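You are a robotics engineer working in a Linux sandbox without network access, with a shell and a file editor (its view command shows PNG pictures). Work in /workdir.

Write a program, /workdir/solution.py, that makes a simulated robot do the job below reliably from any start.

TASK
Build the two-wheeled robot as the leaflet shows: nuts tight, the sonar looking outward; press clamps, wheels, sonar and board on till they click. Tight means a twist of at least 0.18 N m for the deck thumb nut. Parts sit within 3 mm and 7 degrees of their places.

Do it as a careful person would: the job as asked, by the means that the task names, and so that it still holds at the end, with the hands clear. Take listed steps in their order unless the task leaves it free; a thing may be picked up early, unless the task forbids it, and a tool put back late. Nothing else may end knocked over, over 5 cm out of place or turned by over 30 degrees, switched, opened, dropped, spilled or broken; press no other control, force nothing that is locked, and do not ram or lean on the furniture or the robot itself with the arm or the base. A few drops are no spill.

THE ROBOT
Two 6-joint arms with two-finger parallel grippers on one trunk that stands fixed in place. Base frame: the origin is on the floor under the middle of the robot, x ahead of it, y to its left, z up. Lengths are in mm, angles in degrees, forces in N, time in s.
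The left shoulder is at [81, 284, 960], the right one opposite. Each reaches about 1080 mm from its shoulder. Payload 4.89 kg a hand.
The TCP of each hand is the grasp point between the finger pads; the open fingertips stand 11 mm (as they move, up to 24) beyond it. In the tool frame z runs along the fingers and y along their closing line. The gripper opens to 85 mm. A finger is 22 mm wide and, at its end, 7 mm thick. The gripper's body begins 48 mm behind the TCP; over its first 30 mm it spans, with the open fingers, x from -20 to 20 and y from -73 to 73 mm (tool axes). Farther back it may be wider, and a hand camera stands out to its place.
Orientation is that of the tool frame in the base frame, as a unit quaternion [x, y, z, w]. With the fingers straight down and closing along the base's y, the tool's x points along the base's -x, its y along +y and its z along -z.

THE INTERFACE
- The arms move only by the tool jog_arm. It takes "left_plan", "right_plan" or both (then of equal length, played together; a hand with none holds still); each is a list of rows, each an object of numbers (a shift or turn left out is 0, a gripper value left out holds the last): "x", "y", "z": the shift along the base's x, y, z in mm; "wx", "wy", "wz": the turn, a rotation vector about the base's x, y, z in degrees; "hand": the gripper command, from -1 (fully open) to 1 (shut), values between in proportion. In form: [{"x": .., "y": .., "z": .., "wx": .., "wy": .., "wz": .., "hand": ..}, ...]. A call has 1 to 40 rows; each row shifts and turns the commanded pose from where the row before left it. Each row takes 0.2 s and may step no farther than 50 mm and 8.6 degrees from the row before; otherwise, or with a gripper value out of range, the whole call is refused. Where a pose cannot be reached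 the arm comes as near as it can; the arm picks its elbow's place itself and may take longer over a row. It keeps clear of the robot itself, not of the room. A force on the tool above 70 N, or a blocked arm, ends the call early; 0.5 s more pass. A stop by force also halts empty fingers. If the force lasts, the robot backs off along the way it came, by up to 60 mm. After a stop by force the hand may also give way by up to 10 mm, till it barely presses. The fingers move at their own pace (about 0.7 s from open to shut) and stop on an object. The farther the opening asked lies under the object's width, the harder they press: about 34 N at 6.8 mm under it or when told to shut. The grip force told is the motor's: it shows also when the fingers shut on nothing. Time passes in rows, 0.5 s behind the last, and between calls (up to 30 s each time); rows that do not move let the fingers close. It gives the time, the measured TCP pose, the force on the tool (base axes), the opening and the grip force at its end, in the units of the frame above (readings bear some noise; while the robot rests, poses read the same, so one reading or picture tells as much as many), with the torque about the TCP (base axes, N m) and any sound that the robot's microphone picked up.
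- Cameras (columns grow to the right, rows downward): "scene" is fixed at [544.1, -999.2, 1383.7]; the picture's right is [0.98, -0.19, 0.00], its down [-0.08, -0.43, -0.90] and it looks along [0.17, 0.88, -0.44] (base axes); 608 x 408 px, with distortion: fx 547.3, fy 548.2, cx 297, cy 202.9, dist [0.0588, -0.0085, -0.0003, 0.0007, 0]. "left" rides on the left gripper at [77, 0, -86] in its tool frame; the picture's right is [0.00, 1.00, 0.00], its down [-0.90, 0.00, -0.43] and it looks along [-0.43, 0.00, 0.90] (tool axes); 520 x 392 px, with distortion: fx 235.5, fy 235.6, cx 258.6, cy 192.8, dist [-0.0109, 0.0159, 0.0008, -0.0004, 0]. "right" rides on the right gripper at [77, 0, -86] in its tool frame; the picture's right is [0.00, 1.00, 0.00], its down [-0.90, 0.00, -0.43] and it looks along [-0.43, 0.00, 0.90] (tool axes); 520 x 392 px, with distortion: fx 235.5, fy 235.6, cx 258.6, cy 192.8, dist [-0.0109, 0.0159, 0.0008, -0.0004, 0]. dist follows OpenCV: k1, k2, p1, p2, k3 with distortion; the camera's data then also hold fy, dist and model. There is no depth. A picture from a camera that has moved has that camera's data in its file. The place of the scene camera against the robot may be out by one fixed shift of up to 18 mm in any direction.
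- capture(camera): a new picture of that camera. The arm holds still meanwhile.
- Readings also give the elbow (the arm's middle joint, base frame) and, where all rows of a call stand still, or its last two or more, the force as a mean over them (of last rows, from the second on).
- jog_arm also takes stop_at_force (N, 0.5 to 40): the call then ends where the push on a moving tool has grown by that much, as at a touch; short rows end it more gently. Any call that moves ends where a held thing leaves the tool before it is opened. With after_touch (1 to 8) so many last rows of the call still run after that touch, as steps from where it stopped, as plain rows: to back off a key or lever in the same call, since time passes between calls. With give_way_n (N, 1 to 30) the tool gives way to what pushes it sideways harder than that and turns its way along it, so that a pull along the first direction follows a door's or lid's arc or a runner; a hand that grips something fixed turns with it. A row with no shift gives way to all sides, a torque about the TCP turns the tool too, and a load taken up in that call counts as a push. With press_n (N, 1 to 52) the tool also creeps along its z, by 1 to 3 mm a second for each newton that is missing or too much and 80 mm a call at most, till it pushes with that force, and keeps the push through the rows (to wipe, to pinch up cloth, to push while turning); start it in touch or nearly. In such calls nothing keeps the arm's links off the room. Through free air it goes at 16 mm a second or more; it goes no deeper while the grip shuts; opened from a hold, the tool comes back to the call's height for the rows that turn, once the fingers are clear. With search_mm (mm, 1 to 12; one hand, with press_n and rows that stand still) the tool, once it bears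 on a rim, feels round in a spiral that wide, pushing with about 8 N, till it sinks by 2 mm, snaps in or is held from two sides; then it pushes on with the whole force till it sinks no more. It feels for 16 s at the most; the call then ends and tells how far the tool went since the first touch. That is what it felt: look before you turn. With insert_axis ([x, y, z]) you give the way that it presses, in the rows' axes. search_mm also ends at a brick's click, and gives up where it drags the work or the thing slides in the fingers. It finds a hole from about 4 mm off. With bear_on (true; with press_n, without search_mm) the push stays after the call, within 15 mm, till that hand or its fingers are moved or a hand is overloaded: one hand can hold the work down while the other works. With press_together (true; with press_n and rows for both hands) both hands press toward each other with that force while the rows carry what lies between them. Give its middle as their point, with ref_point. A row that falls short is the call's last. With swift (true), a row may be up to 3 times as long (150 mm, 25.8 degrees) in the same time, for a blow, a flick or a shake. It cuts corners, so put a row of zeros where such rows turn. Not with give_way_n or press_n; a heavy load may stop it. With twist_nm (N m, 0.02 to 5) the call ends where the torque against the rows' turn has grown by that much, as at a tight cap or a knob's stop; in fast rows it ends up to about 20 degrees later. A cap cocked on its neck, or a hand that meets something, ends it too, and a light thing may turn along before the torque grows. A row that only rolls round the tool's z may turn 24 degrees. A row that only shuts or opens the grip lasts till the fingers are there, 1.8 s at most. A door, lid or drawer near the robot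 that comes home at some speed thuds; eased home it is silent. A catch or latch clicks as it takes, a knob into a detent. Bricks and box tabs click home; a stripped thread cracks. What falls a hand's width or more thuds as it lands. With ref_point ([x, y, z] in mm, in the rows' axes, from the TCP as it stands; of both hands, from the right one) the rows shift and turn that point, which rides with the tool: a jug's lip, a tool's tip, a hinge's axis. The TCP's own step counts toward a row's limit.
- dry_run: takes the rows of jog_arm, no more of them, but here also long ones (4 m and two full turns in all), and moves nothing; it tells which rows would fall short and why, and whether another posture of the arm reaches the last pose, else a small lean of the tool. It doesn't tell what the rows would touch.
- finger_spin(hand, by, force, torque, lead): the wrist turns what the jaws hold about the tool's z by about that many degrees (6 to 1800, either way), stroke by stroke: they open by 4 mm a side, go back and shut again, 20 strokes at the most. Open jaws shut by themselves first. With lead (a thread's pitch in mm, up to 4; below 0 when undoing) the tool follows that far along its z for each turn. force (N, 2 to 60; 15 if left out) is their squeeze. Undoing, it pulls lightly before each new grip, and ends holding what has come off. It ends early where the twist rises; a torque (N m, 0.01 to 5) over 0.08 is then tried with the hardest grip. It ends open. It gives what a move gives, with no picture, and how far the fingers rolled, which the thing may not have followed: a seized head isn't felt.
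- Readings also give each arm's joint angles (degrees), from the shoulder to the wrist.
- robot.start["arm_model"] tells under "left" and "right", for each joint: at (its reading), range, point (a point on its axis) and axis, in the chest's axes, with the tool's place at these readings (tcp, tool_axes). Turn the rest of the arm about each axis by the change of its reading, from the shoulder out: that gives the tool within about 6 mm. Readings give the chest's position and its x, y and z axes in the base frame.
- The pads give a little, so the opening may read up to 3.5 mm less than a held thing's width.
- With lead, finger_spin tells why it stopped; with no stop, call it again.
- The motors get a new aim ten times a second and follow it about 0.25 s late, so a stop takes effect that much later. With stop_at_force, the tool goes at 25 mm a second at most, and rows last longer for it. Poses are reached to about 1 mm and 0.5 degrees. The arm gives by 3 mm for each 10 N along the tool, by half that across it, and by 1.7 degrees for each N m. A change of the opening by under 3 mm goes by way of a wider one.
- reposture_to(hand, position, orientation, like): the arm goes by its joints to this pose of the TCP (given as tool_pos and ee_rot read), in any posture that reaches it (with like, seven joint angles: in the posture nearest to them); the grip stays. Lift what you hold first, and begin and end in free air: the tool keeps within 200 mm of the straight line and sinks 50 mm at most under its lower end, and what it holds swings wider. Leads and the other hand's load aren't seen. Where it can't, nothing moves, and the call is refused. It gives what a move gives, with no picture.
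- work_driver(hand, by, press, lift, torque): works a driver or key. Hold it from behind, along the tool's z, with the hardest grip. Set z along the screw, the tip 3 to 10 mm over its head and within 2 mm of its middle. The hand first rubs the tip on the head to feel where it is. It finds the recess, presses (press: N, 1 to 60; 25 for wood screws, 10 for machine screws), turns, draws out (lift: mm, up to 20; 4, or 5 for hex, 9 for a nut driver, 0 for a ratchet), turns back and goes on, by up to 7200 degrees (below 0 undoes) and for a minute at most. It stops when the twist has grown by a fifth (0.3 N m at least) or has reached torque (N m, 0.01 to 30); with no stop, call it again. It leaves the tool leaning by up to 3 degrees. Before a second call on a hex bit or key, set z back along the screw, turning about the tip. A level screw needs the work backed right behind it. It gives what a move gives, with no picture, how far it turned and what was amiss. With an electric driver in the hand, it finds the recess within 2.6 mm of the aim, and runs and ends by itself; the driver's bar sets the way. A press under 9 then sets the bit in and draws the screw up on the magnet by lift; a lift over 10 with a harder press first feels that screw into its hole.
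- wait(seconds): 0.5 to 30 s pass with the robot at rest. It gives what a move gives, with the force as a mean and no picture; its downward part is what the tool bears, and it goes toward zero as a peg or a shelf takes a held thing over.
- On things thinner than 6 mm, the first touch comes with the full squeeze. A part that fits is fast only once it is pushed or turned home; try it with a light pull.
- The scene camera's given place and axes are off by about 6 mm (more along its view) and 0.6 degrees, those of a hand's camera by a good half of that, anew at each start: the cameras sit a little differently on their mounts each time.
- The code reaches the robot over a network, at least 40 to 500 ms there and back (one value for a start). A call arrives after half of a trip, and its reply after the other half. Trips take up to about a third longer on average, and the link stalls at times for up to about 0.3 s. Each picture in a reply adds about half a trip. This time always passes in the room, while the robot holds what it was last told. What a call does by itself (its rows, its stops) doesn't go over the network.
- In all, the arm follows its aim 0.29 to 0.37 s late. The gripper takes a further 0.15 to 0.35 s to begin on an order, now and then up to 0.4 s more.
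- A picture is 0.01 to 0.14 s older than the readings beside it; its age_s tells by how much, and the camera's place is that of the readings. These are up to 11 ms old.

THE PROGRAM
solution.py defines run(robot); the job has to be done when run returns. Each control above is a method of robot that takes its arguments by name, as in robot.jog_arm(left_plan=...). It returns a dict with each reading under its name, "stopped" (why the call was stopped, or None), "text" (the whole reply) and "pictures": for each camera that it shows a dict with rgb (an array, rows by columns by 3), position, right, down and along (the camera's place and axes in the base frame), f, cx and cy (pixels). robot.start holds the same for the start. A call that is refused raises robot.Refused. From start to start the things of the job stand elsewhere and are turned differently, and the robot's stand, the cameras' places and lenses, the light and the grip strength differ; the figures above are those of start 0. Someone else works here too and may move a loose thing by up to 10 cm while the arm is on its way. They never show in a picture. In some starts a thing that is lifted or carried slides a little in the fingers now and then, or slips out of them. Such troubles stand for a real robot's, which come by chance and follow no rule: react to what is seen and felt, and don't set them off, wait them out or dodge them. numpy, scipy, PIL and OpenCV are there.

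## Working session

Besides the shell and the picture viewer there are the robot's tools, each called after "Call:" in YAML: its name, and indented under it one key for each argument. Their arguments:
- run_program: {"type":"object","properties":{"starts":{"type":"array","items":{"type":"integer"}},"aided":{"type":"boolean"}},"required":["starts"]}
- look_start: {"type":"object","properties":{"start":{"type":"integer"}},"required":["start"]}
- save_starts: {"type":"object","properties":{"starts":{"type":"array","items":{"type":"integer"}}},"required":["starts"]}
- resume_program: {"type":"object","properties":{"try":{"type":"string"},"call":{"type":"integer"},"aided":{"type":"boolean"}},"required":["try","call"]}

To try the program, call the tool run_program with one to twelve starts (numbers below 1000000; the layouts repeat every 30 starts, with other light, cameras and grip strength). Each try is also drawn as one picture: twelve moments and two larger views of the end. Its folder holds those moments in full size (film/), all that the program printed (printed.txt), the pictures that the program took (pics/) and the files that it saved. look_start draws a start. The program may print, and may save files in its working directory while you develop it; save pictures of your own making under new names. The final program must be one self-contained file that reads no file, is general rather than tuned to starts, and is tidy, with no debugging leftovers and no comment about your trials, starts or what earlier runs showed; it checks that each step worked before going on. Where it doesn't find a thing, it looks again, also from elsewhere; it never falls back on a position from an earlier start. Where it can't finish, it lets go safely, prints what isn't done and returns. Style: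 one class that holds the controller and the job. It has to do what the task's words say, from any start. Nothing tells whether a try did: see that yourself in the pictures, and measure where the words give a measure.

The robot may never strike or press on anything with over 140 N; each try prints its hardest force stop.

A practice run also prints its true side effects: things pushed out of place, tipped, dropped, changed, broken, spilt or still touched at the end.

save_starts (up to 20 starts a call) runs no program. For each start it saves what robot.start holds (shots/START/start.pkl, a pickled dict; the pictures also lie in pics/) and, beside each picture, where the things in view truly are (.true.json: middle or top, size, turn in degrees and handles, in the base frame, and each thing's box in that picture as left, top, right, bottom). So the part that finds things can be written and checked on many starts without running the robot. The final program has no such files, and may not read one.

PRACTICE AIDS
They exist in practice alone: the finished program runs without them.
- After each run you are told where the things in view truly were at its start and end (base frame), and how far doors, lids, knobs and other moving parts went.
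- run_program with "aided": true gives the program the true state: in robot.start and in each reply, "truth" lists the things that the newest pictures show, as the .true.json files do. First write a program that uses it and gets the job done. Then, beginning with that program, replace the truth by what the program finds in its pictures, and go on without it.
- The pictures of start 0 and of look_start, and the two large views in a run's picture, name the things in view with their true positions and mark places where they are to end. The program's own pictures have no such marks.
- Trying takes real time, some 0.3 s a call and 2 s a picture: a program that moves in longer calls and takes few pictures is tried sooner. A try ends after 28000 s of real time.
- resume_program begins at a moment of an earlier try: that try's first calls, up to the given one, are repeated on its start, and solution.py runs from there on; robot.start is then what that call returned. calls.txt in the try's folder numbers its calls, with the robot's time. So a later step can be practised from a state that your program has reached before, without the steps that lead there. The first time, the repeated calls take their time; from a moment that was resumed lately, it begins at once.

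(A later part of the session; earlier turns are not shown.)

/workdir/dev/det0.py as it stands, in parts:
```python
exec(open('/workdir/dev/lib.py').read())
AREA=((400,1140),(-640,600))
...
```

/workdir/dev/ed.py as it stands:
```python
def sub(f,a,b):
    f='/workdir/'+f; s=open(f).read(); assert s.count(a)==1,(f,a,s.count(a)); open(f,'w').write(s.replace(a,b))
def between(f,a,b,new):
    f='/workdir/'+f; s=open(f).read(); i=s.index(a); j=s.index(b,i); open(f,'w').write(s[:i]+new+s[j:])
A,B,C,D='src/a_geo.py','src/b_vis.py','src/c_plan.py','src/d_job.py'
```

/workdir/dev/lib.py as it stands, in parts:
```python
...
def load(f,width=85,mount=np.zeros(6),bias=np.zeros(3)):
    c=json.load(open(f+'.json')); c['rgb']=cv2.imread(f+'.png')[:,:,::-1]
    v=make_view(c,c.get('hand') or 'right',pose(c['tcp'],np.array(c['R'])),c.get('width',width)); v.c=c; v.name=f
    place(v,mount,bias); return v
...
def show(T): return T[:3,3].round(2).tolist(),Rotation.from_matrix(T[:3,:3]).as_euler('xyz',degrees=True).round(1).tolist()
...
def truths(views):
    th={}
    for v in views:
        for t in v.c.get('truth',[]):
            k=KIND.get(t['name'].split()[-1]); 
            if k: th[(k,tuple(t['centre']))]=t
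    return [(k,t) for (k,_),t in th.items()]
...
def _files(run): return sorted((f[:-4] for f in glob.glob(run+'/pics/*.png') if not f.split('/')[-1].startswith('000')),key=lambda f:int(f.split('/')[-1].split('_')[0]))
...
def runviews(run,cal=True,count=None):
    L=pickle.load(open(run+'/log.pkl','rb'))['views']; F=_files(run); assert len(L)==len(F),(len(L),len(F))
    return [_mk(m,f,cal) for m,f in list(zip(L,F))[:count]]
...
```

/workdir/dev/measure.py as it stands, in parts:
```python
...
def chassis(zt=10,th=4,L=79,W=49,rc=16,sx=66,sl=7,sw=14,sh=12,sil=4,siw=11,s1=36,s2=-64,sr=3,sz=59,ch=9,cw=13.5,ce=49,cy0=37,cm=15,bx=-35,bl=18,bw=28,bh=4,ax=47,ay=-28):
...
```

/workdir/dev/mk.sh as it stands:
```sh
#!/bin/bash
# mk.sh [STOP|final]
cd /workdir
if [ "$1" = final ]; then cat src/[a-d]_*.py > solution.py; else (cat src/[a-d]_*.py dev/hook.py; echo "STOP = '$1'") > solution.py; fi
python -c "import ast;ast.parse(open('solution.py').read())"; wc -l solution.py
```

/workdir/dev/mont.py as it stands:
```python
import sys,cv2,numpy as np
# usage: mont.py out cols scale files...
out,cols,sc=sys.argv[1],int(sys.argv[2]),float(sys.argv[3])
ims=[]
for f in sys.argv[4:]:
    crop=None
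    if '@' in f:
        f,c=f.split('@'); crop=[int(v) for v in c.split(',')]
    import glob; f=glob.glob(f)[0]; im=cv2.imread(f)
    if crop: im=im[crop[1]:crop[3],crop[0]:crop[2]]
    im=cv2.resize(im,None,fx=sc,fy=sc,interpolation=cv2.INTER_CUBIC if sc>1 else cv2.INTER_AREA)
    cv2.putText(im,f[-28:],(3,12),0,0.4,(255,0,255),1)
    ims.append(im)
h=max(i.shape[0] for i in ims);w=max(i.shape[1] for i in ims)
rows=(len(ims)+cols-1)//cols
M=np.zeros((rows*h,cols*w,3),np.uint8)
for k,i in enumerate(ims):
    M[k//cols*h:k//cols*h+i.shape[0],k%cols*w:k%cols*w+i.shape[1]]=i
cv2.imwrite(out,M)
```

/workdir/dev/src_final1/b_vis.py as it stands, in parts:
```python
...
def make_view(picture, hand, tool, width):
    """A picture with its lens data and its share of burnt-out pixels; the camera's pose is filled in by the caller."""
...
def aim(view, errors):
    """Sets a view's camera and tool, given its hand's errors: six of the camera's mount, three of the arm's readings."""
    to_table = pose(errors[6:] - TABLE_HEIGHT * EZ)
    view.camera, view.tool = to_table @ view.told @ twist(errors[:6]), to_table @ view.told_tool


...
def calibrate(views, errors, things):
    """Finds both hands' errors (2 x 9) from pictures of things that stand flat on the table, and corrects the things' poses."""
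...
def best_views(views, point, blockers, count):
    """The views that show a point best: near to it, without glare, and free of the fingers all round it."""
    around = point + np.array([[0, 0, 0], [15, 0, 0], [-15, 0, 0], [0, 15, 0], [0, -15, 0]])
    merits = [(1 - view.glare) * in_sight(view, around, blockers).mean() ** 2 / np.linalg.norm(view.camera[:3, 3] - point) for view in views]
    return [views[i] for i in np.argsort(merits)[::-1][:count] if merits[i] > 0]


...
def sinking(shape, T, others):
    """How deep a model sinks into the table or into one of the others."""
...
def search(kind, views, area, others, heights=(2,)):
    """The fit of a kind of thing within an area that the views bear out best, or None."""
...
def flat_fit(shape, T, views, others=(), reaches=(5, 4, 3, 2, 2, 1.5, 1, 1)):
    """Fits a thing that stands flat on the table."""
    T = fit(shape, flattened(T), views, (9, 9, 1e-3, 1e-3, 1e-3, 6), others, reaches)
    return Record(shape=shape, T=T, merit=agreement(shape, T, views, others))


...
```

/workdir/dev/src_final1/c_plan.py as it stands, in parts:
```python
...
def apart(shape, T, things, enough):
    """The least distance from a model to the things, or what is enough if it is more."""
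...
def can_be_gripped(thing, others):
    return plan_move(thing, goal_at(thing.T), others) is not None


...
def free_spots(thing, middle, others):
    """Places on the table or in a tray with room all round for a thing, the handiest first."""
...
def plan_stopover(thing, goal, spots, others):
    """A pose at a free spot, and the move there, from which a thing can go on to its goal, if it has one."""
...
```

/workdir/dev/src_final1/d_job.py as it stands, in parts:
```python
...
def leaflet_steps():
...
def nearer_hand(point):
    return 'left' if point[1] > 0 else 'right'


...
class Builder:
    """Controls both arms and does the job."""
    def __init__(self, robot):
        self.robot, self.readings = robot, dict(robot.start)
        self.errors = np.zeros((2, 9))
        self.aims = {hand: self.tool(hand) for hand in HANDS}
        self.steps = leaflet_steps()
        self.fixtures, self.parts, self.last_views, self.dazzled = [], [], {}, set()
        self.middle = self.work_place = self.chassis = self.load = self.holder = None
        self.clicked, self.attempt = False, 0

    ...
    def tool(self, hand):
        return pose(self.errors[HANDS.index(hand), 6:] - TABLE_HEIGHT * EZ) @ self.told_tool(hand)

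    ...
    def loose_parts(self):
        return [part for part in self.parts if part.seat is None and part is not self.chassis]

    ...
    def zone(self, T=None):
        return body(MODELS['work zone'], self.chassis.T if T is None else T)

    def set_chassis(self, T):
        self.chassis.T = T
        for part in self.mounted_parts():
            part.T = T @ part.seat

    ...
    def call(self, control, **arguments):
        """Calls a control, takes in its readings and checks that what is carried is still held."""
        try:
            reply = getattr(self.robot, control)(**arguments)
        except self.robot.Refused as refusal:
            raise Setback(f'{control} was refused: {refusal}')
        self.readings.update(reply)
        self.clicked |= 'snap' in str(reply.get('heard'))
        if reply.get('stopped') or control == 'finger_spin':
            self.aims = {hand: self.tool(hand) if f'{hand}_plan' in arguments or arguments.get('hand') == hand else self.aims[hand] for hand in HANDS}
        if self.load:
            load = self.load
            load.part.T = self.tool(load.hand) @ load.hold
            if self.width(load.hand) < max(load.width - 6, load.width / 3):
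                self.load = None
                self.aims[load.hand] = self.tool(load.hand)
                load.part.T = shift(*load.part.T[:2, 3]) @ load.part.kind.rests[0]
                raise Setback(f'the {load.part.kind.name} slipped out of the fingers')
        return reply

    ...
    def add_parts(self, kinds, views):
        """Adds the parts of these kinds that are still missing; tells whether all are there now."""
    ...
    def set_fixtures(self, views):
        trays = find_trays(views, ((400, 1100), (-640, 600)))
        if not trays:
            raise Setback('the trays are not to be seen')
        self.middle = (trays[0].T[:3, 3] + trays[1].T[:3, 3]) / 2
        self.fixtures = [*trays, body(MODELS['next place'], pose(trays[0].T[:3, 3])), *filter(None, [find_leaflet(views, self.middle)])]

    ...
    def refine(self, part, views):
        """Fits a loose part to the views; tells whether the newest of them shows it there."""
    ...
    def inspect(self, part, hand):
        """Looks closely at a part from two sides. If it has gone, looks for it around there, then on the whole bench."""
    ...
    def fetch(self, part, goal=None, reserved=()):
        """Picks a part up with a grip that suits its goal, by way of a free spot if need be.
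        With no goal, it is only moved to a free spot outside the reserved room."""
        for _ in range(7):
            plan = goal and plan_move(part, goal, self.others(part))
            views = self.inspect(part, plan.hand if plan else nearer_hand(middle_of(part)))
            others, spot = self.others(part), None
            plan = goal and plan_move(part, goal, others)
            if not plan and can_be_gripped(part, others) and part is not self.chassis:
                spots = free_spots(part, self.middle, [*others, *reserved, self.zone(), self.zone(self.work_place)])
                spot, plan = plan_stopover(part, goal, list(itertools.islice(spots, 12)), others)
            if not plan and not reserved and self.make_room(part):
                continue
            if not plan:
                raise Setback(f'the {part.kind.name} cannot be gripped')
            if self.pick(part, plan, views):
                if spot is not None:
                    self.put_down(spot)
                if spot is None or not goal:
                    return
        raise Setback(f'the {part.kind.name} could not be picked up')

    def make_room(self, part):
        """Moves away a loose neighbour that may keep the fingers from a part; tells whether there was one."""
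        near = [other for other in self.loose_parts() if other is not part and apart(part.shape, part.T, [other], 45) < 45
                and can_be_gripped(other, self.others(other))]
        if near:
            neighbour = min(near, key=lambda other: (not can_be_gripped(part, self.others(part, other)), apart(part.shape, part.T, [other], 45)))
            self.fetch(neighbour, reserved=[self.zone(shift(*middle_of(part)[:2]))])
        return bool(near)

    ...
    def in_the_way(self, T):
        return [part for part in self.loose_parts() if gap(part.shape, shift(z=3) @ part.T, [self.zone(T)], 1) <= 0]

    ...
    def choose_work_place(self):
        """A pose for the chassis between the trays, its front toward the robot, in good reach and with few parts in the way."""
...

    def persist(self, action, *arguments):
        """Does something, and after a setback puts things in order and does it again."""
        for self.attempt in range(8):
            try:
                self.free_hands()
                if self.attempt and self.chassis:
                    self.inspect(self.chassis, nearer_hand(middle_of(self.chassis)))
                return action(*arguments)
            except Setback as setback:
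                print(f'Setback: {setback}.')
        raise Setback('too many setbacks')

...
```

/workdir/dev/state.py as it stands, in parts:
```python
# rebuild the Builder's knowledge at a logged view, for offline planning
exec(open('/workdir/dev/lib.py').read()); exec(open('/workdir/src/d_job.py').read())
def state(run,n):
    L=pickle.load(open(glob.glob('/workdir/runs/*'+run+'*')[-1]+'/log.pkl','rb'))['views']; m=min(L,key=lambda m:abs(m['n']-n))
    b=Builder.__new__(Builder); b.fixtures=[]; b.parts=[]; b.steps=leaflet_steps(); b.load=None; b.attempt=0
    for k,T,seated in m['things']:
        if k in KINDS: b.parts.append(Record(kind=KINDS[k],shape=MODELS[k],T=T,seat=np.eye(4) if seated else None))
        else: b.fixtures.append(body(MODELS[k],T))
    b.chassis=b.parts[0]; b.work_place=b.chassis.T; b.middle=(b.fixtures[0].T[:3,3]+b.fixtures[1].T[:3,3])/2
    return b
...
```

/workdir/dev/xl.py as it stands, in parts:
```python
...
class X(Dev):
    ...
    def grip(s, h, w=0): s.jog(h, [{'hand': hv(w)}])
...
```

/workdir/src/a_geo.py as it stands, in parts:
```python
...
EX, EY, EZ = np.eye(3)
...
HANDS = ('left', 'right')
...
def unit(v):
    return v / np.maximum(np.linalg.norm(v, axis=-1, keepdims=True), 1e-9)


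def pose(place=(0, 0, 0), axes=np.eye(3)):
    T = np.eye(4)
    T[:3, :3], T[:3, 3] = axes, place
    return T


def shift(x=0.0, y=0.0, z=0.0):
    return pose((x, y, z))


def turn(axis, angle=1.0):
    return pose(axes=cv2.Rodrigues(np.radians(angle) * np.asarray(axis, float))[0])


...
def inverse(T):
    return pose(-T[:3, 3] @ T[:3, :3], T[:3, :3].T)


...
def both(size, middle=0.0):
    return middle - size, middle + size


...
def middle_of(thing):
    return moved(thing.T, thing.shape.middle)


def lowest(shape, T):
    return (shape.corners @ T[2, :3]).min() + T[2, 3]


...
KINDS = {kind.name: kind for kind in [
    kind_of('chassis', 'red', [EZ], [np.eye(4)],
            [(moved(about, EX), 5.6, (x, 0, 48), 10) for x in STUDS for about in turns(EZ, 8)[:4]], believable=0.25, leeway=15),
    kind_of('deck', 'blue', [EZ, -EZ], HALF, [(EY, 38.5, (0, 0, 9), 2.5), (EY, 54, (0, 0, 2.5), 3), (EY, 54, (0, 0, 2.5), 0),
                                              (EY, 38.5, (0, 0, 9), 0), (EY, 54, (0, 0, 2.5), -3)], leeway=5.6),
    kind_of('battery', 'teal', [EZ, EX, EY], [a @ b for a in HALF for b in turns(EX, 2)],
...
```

View /tmp/m.png

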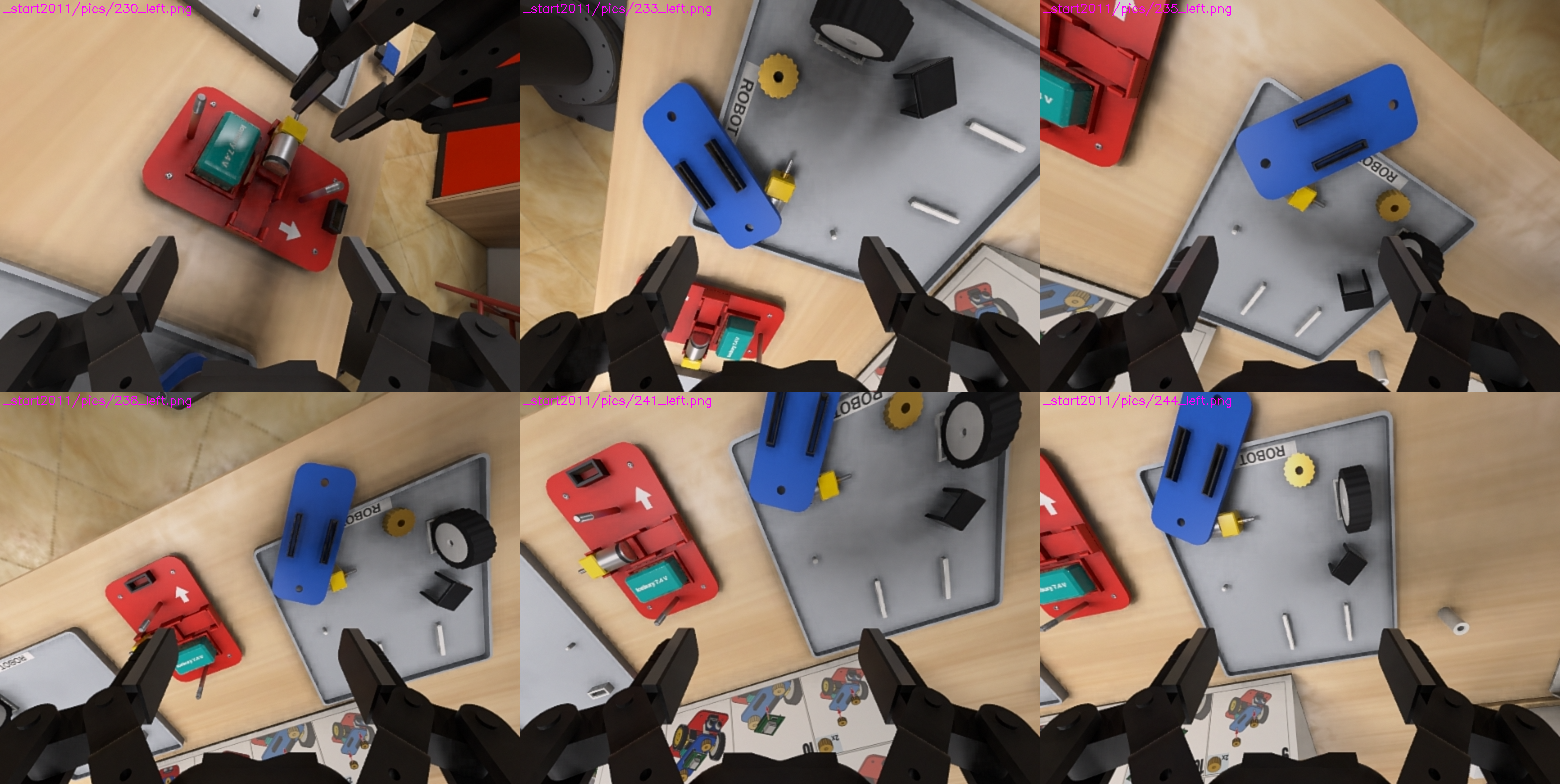

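```bash
cd /workdir && python - <<'EOF'
exec(open('dev/ed.py').read())
sub(D, "self.middle = self.work_place = self.chassis = self.load = self.holder = None", "self.middle = self.work_place = self.chassis = self.load = self.holder = self.dropped = None")
sub(D, """                self.load = None
                self.aims[load.hand] = self.tool(load.hand)
""", """                self.load, self.dropped = None, load.part
                self.aims[load.hand] = self.tool(load.hand)
""")
sub(D, """        With no goal, it is only moved to a free spot outside the reserved room.\"\"\"
        for _ in range(7):
""", """        With no goal, it is only moved to a free spot outside the reserved room.\"\"\"
        for cover in self.covers_of(part):
            self.fetch(cover, reserved=[*reserved, self.room_round(part)])
        for _ in range(7):
""")
sub(D, "self.fetch(neighbour, reserved=[self.zone(shift(*middle_of(part)[:2]))])", "self.fetch(neighbour, reserved=[self.room_round(part)])")
sub(D, """    def set_chassis(self, T):
""", """    def room_round(self, part):
        return self.zone(shift(*middle_of(part)[:2]))

    def covers_of(self, part):
        \"\"\"The loose parts that lie on a part.\"\"\"
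        return [other for other in self.loose_parts() if middle_of(other)[2] > middle_of(part)[2] and lowest(other.shape, other.T) > -1e9
                and apart(part.shape, shift(z=4) @ part.T, [other], 1) <= 0]

    def set_chassis(self, T):
""".replace(" and lowest(other.shape, other.T) > -1e9", ""))
sub(D, """    def persist(self, action, *arguments):
""", """    def take_stock(self):
        \"\"\"Looks where a part that slipped has come to lie, and where the chassis stands.\"\"\"
        things, self.dropped = [self.dropped] * (self.dropped is not self.chassis) + [self.chassis], None
        for thing in filter(None, things):
            self.inspect(thing, nearer_hand(middle_of(thing)))

    def persist(self, action, *arguments):
""")
sub(D, """                if self.attempt and self.chassis:
                    self.inspect(self.chassis, nearer_hand(middle_of(self.chassis)))
""", """                if self.attempt:
                    self.take_stock()
""")
EOF
cat > dev/replay.py <<'EOF'
# rebuild views of a final-build run from its pictures alone
exec(open('/workdir/dev/lib.py').read()); exec(open('/workdir/src/d_job.py').read())
MOUNT=pose((77,0,-86),np.c_[[0,1,0],unit(np.array([-0.9,0,-0.43])),unit(np.array([-0.43,0,0.9]))])
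def rviews(run,lo=1,hi=10**9):
    c0={h:json.load(open(f'{run}/pics/000_{h}.json')) for h in HANDS}
    V=[]
    for f in _files(run):
        n,h=f.split('/')[-1].split('_'); n=int(n)
        if not lo<=n<=hi: continue
        c=json.load(open(f+'.json')); c['rgb']=cv2.imread(f+'.png')[:,:,::-1]
        v=make_view(c,h,np.eye(4),85); v.told_tool=v.told@inverse(MOUNT); v.n=n; aim(v,np.zeros(9)); V.append(v)
    return V
def rsurvey(run):
    V=rviews(run,1,130)
    b=Builder.__new__(Builder); b.fixtures=[]; b.parts=[]; b.steps=leaflet_steps(); b.load=None; b.attempt=0; b.errors=np.zeros((2,9))
    S,Cv=V[:16],V[16:22]
    b.set_fixtures(S); b.add_parts([KINDS['chassis']],S); b.chassis=b.parts[0]
    f=flat_fit(b.chassis.shape,b.chassis.T,Cv); b.errors=calibrate(Cv,b.errors,[f]); b.chassis.T=f.T
    for v in S: aim(v,b.errors[HANDS.index(v.hand)])
    for x in b.fixtures[:2]: x.T=flat_fit(x.shape,x.T,S).T
    b.add_parts(KINDS.values(),S); return b
def cal(b,V):
    for v in V: aim(v,b.errors[HANDS.index(v.hand)])
    return V
EOF
cat > /tmp/t.py <<'EOF'
exec(open('/workdir/dev/replay.py').read())
run='/workdir/runs/037_start2011'
b=rsurvey(run)
print(b.errors.round(1))
for p in b.parts: print(p.kind.name,show(p.T),[c.kind.name for c in b.covers_of(p)])
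b.work_place=b.choose_work_place(); print(show(b.work_place),[p.kind.name for p in b.in_the_way(b.work_place)])
deck=next(p for p in b.parts if p.kind.name=='deck')
motor=max((p for p in b.parts if p.kind.name=='motor'),key=lambda p:p.T[1,3])
V=cal(b,rviews(run,233,260))
b.chassis.T=flat_fit(b.chassis.shape,shift(613,-79)@turn(EZ,181),V).T
print([v.n for v in V])
for pt in ((573,94),(580,150),(560,30)):
  t=time.time(); f=search(deck.kind,V[:2],(both(150,pt[0]),both(150,pt[1])),b.others(deck)); print(f and (f.merit,show(f.T)),time.time()-t)
deck.T=f.T; print(b.refine(deck,V[:2]),show(deck.T),middle_of(deck))
print('covers',[c.kind.name for c in b.covers_of(motor)],'sink',sinking(deck.shape,deck.T,b.others(deck)))
print('motor refine',b.refine(motor,V[:2]),show(motor.T))
print('covers',[c.kind.name for c in b.covers_of(motor)],[c.kind.name for c in b.covers_of(deck)])
others=b.others(deck); print(can_be_gripped(deck,others))
spots=free_spots(deck,b.middle,[*others,b.room_round(motor),b.zone(),b.zone(b.work_place)]); spot,plan=plan_stopover(deck,None,list(itertools.islice(spots,12)),others)
print(show(spot),plan.hand,plan.grip.width,plan.cost)
EOF
OMP_NUM_THREADS=1 python /tmp/t.py
```

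```text
[[-0.6 -1.5 -2.5  0.1  0.3 -0.   0.4 -0.3 -0.1]
 [-0.7  1.3 -3.3 -0.2 -0.   0.3 -0.4  0.3  1.3]]
chassis ([728.85, -118.85, 0.0], [0.0, -0.0, -179.8]) []
deck ([562.04, -43.52, 0.25], [-0.1, 0.1, 137.4]) []
battery ([527.84, 171.5, 10.5], [0.1, -1.9, -2.7]) []
board ([922.48, -387.1, 0.31], [-0.1, 0.2, -96.5]) []
sonar ([527.14, -317.8, 11.02], [-79.3, 89.2, 99.9]) []
wheel ([623.43, -374.98, 30.48], [-0.7, 0.5, -178.9]) []
wheel ([624.86, 214.79, 29.76], [-0.4, -1.4, -0.2]) []
motor ([624.91, 97.79, 13.84], [-0.7, 0.5, 0.1]) []
motor ([624.48, -258.12, 14.04], [0.4, 1.2, 180.0]) []
clamp ([683.92, 204.8, 17.92], [-0.2, -0.1, 135.6]) []
clamp ([698.84, -375.7, 17.92], [0.0, 0.2, -139.5]) []
nut ([737.56, -437.74, 7.33], [-1.0, 1.7, -0.0]) []
nut ([593.87, 174.8, 10.66], [-0.7, -0.8, 1.6]) []
pillar ([774.74, 313.84, 15.25], [0.7, 0.2, 3.4]) []
pillar ([587.55, -460.47, 15.7], [-0.3, -0.3, 7.3]) []
([611.07, -80.27, 0.0], [0.0, 0.0, 180.0]) ['deck']
[233, 235, 238, 241, 244, 247, 250, 254, 256, 259]
(np.float64(0.9047209391135254), ([574.54, 94.69, 14.71], [-8.9, 10.6, 144.9])) 0.07696890830993652
(np.float64(0.9066813707666123), ([574.53, 94.69, 14.72], [-8.9, 10.6, 144.9])) 0.07543015480041504
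(np.float64(0.9066813707666123), ([574.53, 94.69, 14.72], [-8.9, 10.6, 144.9])) 0.07464337348937988
True ([574.53, 94.69, 14.73], [-8.9, 10.6, 144.9]) [573.10469447  94.55736378  20.55508581]
covers ['deck'] sink 2.3194008
motor refine True ([624.58, 98.0, 14.8], [-0.0, 0.0, 0.4])
covers ['deck'] []
True
([610.07, 339.73, 0.0], [0.0, 0.0, 0.0]) left 38.5 1.5843565498188354
```

```bash
cd /workdir && python - <<'EOF'
exec(open('dev/ed.py').read())
sub(D, """        things, self.dropped = [self.dropped] * (self.dropped is not self.chassis) + [self.chassis], None
        for thing in filter(None, things):
            self.inspect(thing, nearer_hand(middle_of(thing)))
""", """        dropped, self.dropped = self.dropped, None
        if dropped and dropped is not self.chassis:
            self.inspect(dropped, nearer_hand(middle_of(dropped)))
        if self.chassis:
            self.inspect(self.chassis, nearer_hand(middle_of(self.chassis)))
""")
EOF
cat > /tmp/t2.py <<'EOF'
exec(open('/workdir/dev/state.py').read())
n=0
for r in sorted(glob.glob('/workdir/runs/0[23]*/log.pkl')):
    run=r.split('/')[-2]
    try:
        L=pickle.load(open(r,'rb'))['views']; m=next(m for m in L if len(m['things'])>=17)
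    except StopIteration: continue
    b=state(run,m['n']); n+=1
    c=[(p.kind.name,q.kind.name) for p in b.parts for q in b.covers_of(p)]
    if c: print(run,c)
print(n,'layouts checked')
EOF
OMP_NUM_THREADS=1 python /tmp/t2.py; ls runs/037_start2003/pics | grep png | sort -n | awk -F_ '$1+0>230 && $1+0<470' | tr '\n' ' '
```

```text
028_start1035 [('sonar', 'deck')]
028_start1037 [('clamp', 'clamp')]
60 layouts checked
231_left.png 236_right.png 237_left.png 241_left.png 243_left.png 247_left.png 257_left.png 258_right.png 265_left.png 266_right.png 270_right.png 272_right.png 275_right.png 288_right.png 291_right.png 294_right.png 305_right.png 306_left.png 314_left.png 316_left.png 322_left.png 330_left.png 332_left.png 334_left.png 337_left.png 339_left.png 341_left.png 344_left.png 357_left.png 359_left.png 364_left.png 377_left.png 378_right.png 382_left.png 383_right.png 387_left.png 388_right.png 393_left.png 394_right.png 398_left.png 399_right.png 403_left.png 404_right.png 408_left.png 409_right.png 413_left.png 414_right.png 418_left.png 419_right.png 424_left.png 425_right.png 429_left.png 430_right.png 434_left.png 435_right.png 447_left.png 448_right.png 455_left.png 456_right.png 
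```

```bash
cd /workdir && P=runs/037_start2003/pics; python dev/mont.py /tmp/m.png 3 1 $P/322_left.png $P/357_left.png $P/364_left.png $P/377_left.png $P/378_right.png $P/435_right.png; ls runs/037_start2003/pics | grep png | sort -n | awk -F_ '$1+0>456 && $1+0<560' | tr '\n' ' '
cat > /tmp/t3.py <<'EOF'
exec(open('/workdir/dev/state.py').read())
for run in ('028_start1035','028_start1037'):
    L=pickle.load(open('/workdir/runs/'+run+'/log.pkl','rb'))['views']; m=next(m for m in L if len(m['things'])>=17)
    b=state(run,m['n'])
    for p in b.parts:
        for q in b.covers_of(p): print(run,p.kind.name,show(p.T),q.kind.name,show(q.T))
EOF
OMP_NUM_THREADS=1 python /tmp/t3.py
```

```text
470_left.png 473_left.png 476_left.png 478_left.png 481_left.png 488_left.png 489_right.png 498_right.png 500_right.png 503_right.png 511_right.png 512_left.png 515_left.png 522_right.png 523_left.png 533_left.png 535_left.png 538_left.png 549_left.png 550_right.png 553_right.png 557_left.png 558_right.png 028_start1035 sonar ([645.87, 78.17, 8.69], [149.2, 83.0, -11.4]) deck ([648.12, 122.92, 7.48], [-13.4, 2.8, 108.6])
028_start1037 clamp ([817.46, -41.07, 13.43], [-179.0, -0.2, -10.0]) clamp ([817.52, -40.44, 14.3], [-0.9, -0.1, 170.1])
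```

View /tmp/m.png

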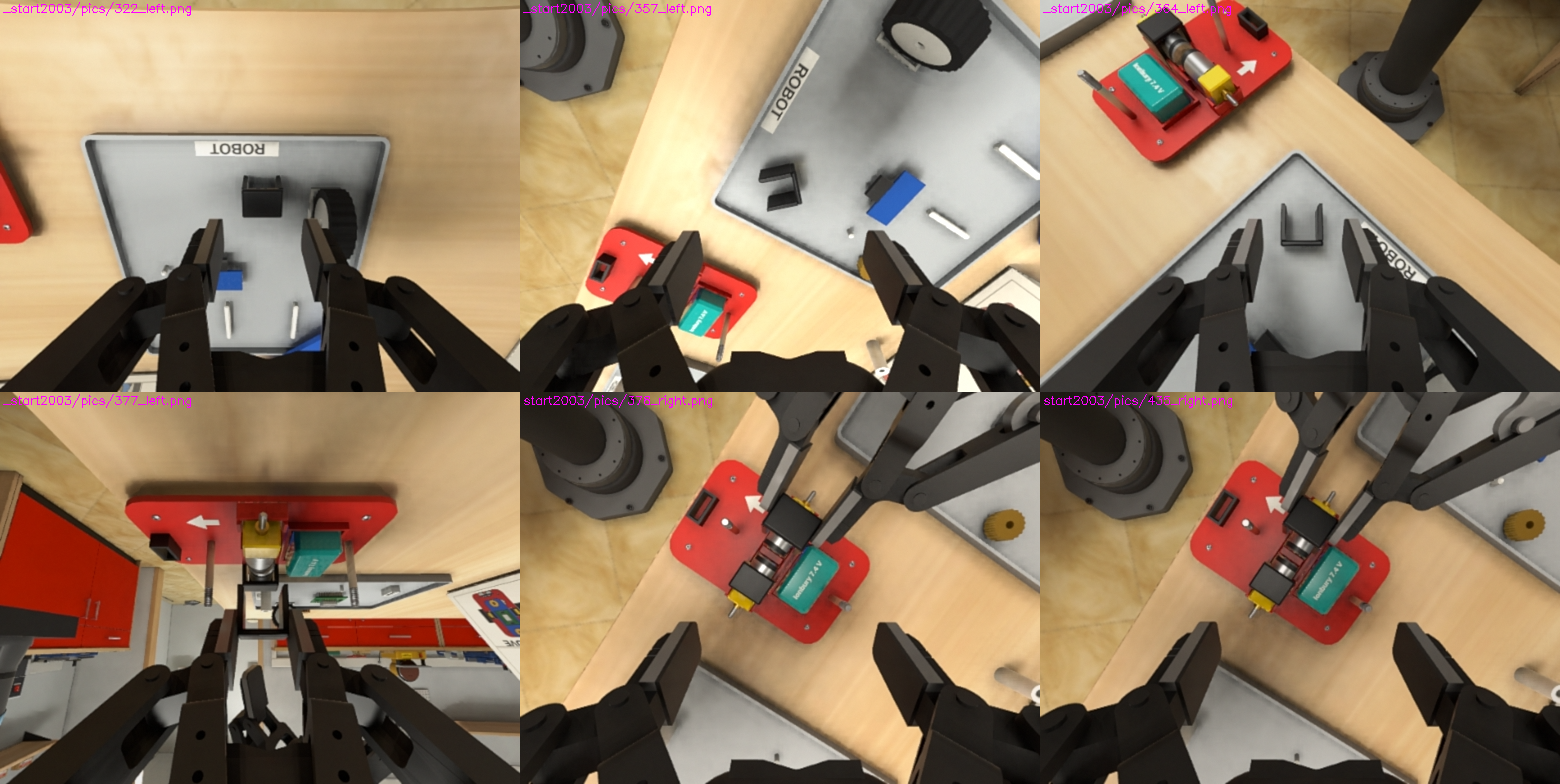

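```bash
cd /workdir && grep -n -i -E "sonar|deck|SETBACK" runs/028_start1035/trace.txt | cut -c1-170 | head -30; cat > /tmp/t4.py <<'EOF'
exec(open('/workdir/dev/lib.py').read())
V=runviews('/workdir/runs/028_start1035',count=16)
for k,t in truths(V):
    if k in('sonar','deck'): print(k,t['centre'],t['yaw'])
v=best_views(V,np.array([646,100,10.]),[],1)[0]; print(v.name); cv2.imwrite('/tmp/m.png',cv2.resize(v.rgb[:,:,::-1],None,fx=1.5,fy=1.5))
EOF
OMP_NUM_THREADS=1 python /tmp/t4.py
```

```text
3:  search deck 16 ('0.72', '[648.1 122.9 7.5|-13.4 2.8 108.6]') 1s
6:  search sonar 16 ('0.59', '[645.9 78.2 8.7|149.2 83.0 -11.4]') 39s
19:    deck [648.1 122.9 7.5|-13.4 2.8 108.6]
22:    sonar [645.9 78.2 8.7|149.2 83.0 -11.4]
34:  #82 refine sonar True [645.9 78.4 9.2|-107.8 90.0 91.6] d0.6 ['0.54', '0.56'] truth[-16.5, -315.4, 1.9]
35:  #82 SETBACK the sonar cannot be gripped
42:  #101 SETBACK the fingers met something on their way down
60:  #151 SETBACK the pillar cannot be gripped
64:  #161 SETBACK the pillar cannot be gripped
68:  #172 SETBACK the pillar cannot be gripped
72:  #181 SETBACK the pillar cannot be gripped
76:  #189 SETBACK the pillar cannot be gripped
80:  #199 SETBACK the pillar cannot be grippedTraceback (most recent call last):
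  File "/tmp/t4.py", line 2, in <module>
    V=runviews('/workdir/runs/028_start1035',count=16)
  File "<string>", line 49, in runviews
AssertionError: (64, 0)
```

View /tmp/m.png

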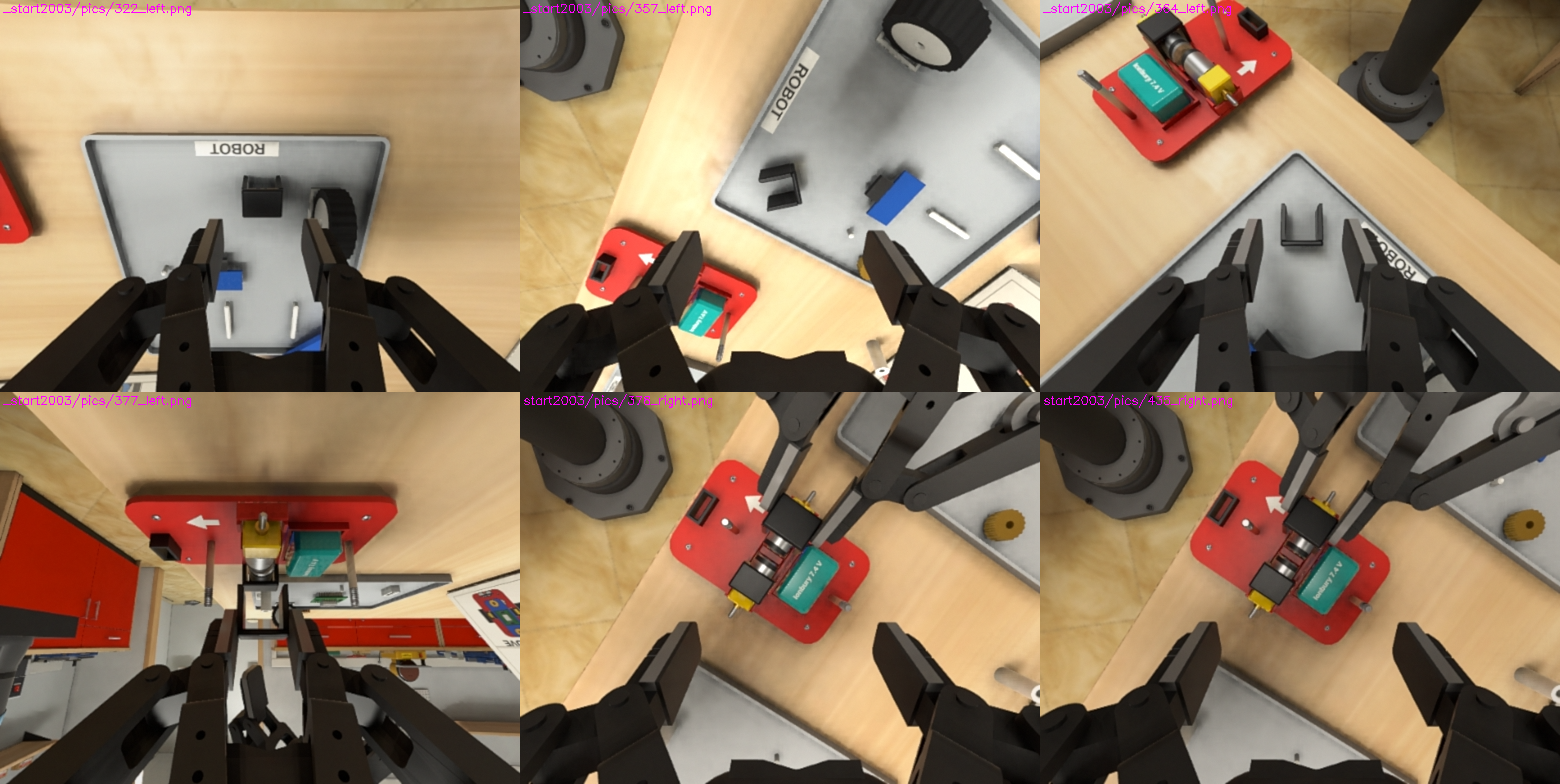

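```bash
cd /workdir && dev/mk.sh final && diff <(cat dev/src_final1/[a-d]_*.py) solution.py; rm -rf dev/src_final2; cp -r src dev/src_final2; df -h /workdir | tail -1
```

```text
1567 solution.py
915c915
<         self.middle = self.work_place = self.chassis = self.load = self.holder = None
---
>         self.middle = self.work_place = self.chassis = self.load = self.holder = self.dropped = None
943a944,951
>     def room_round(self, part):
>         return self.zone(shift(*middle_of(part)[:2]))
> 
>     def covers_of(self, part):
>         """The loose parts that lie on a part."""
>         return [other for other in self.loose_parts() if middle_of(other)[2] > middle_of(part)[2]
>                 and apart(part.shape, shift(z=4) @ part.T, [other], 1) <= 0]
> 
965c973
<                 self.load = None
---
>                 self.load, self.dropped = None, load.part
1264a1273,1274
>         for cover in self.covers_of(part):
>             self.fetch(cover, reserved=[*reserved, self.room_round(part)])
1290c1300
<             self.fetch(neighbour, reserved=[self.zone(shift(*middle_of(part)[:2]))])
---
>             self.fetch(neighbour, reserved=[self.room_round(part)])
1513a1524,1531
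>     def take_stock(self):
>         """Looks where a part that slipped has come to lie, and where the chassis stands."""
>         dropped, self.dropped = self.dropped, None
>         if dropped and dropped is not self.chassis:
>             self.inspect(dropped, nearer_hand(middle_of(dropped)))
>         if self.chassis:
>             self.inspect(self.chassis, nearer_hand(middle_of(self.chassis)))
> 
1519,1520c1537,1538
<                 if self.attempt and self.chassis:
<                     self.inspect(self.chassis, nearer_hand(middle_of(self.chassis)))
---
>                 if self.attempt:
>                     self.take_stock()
/dev/vda        252G  2.5G   79G   4% /
```

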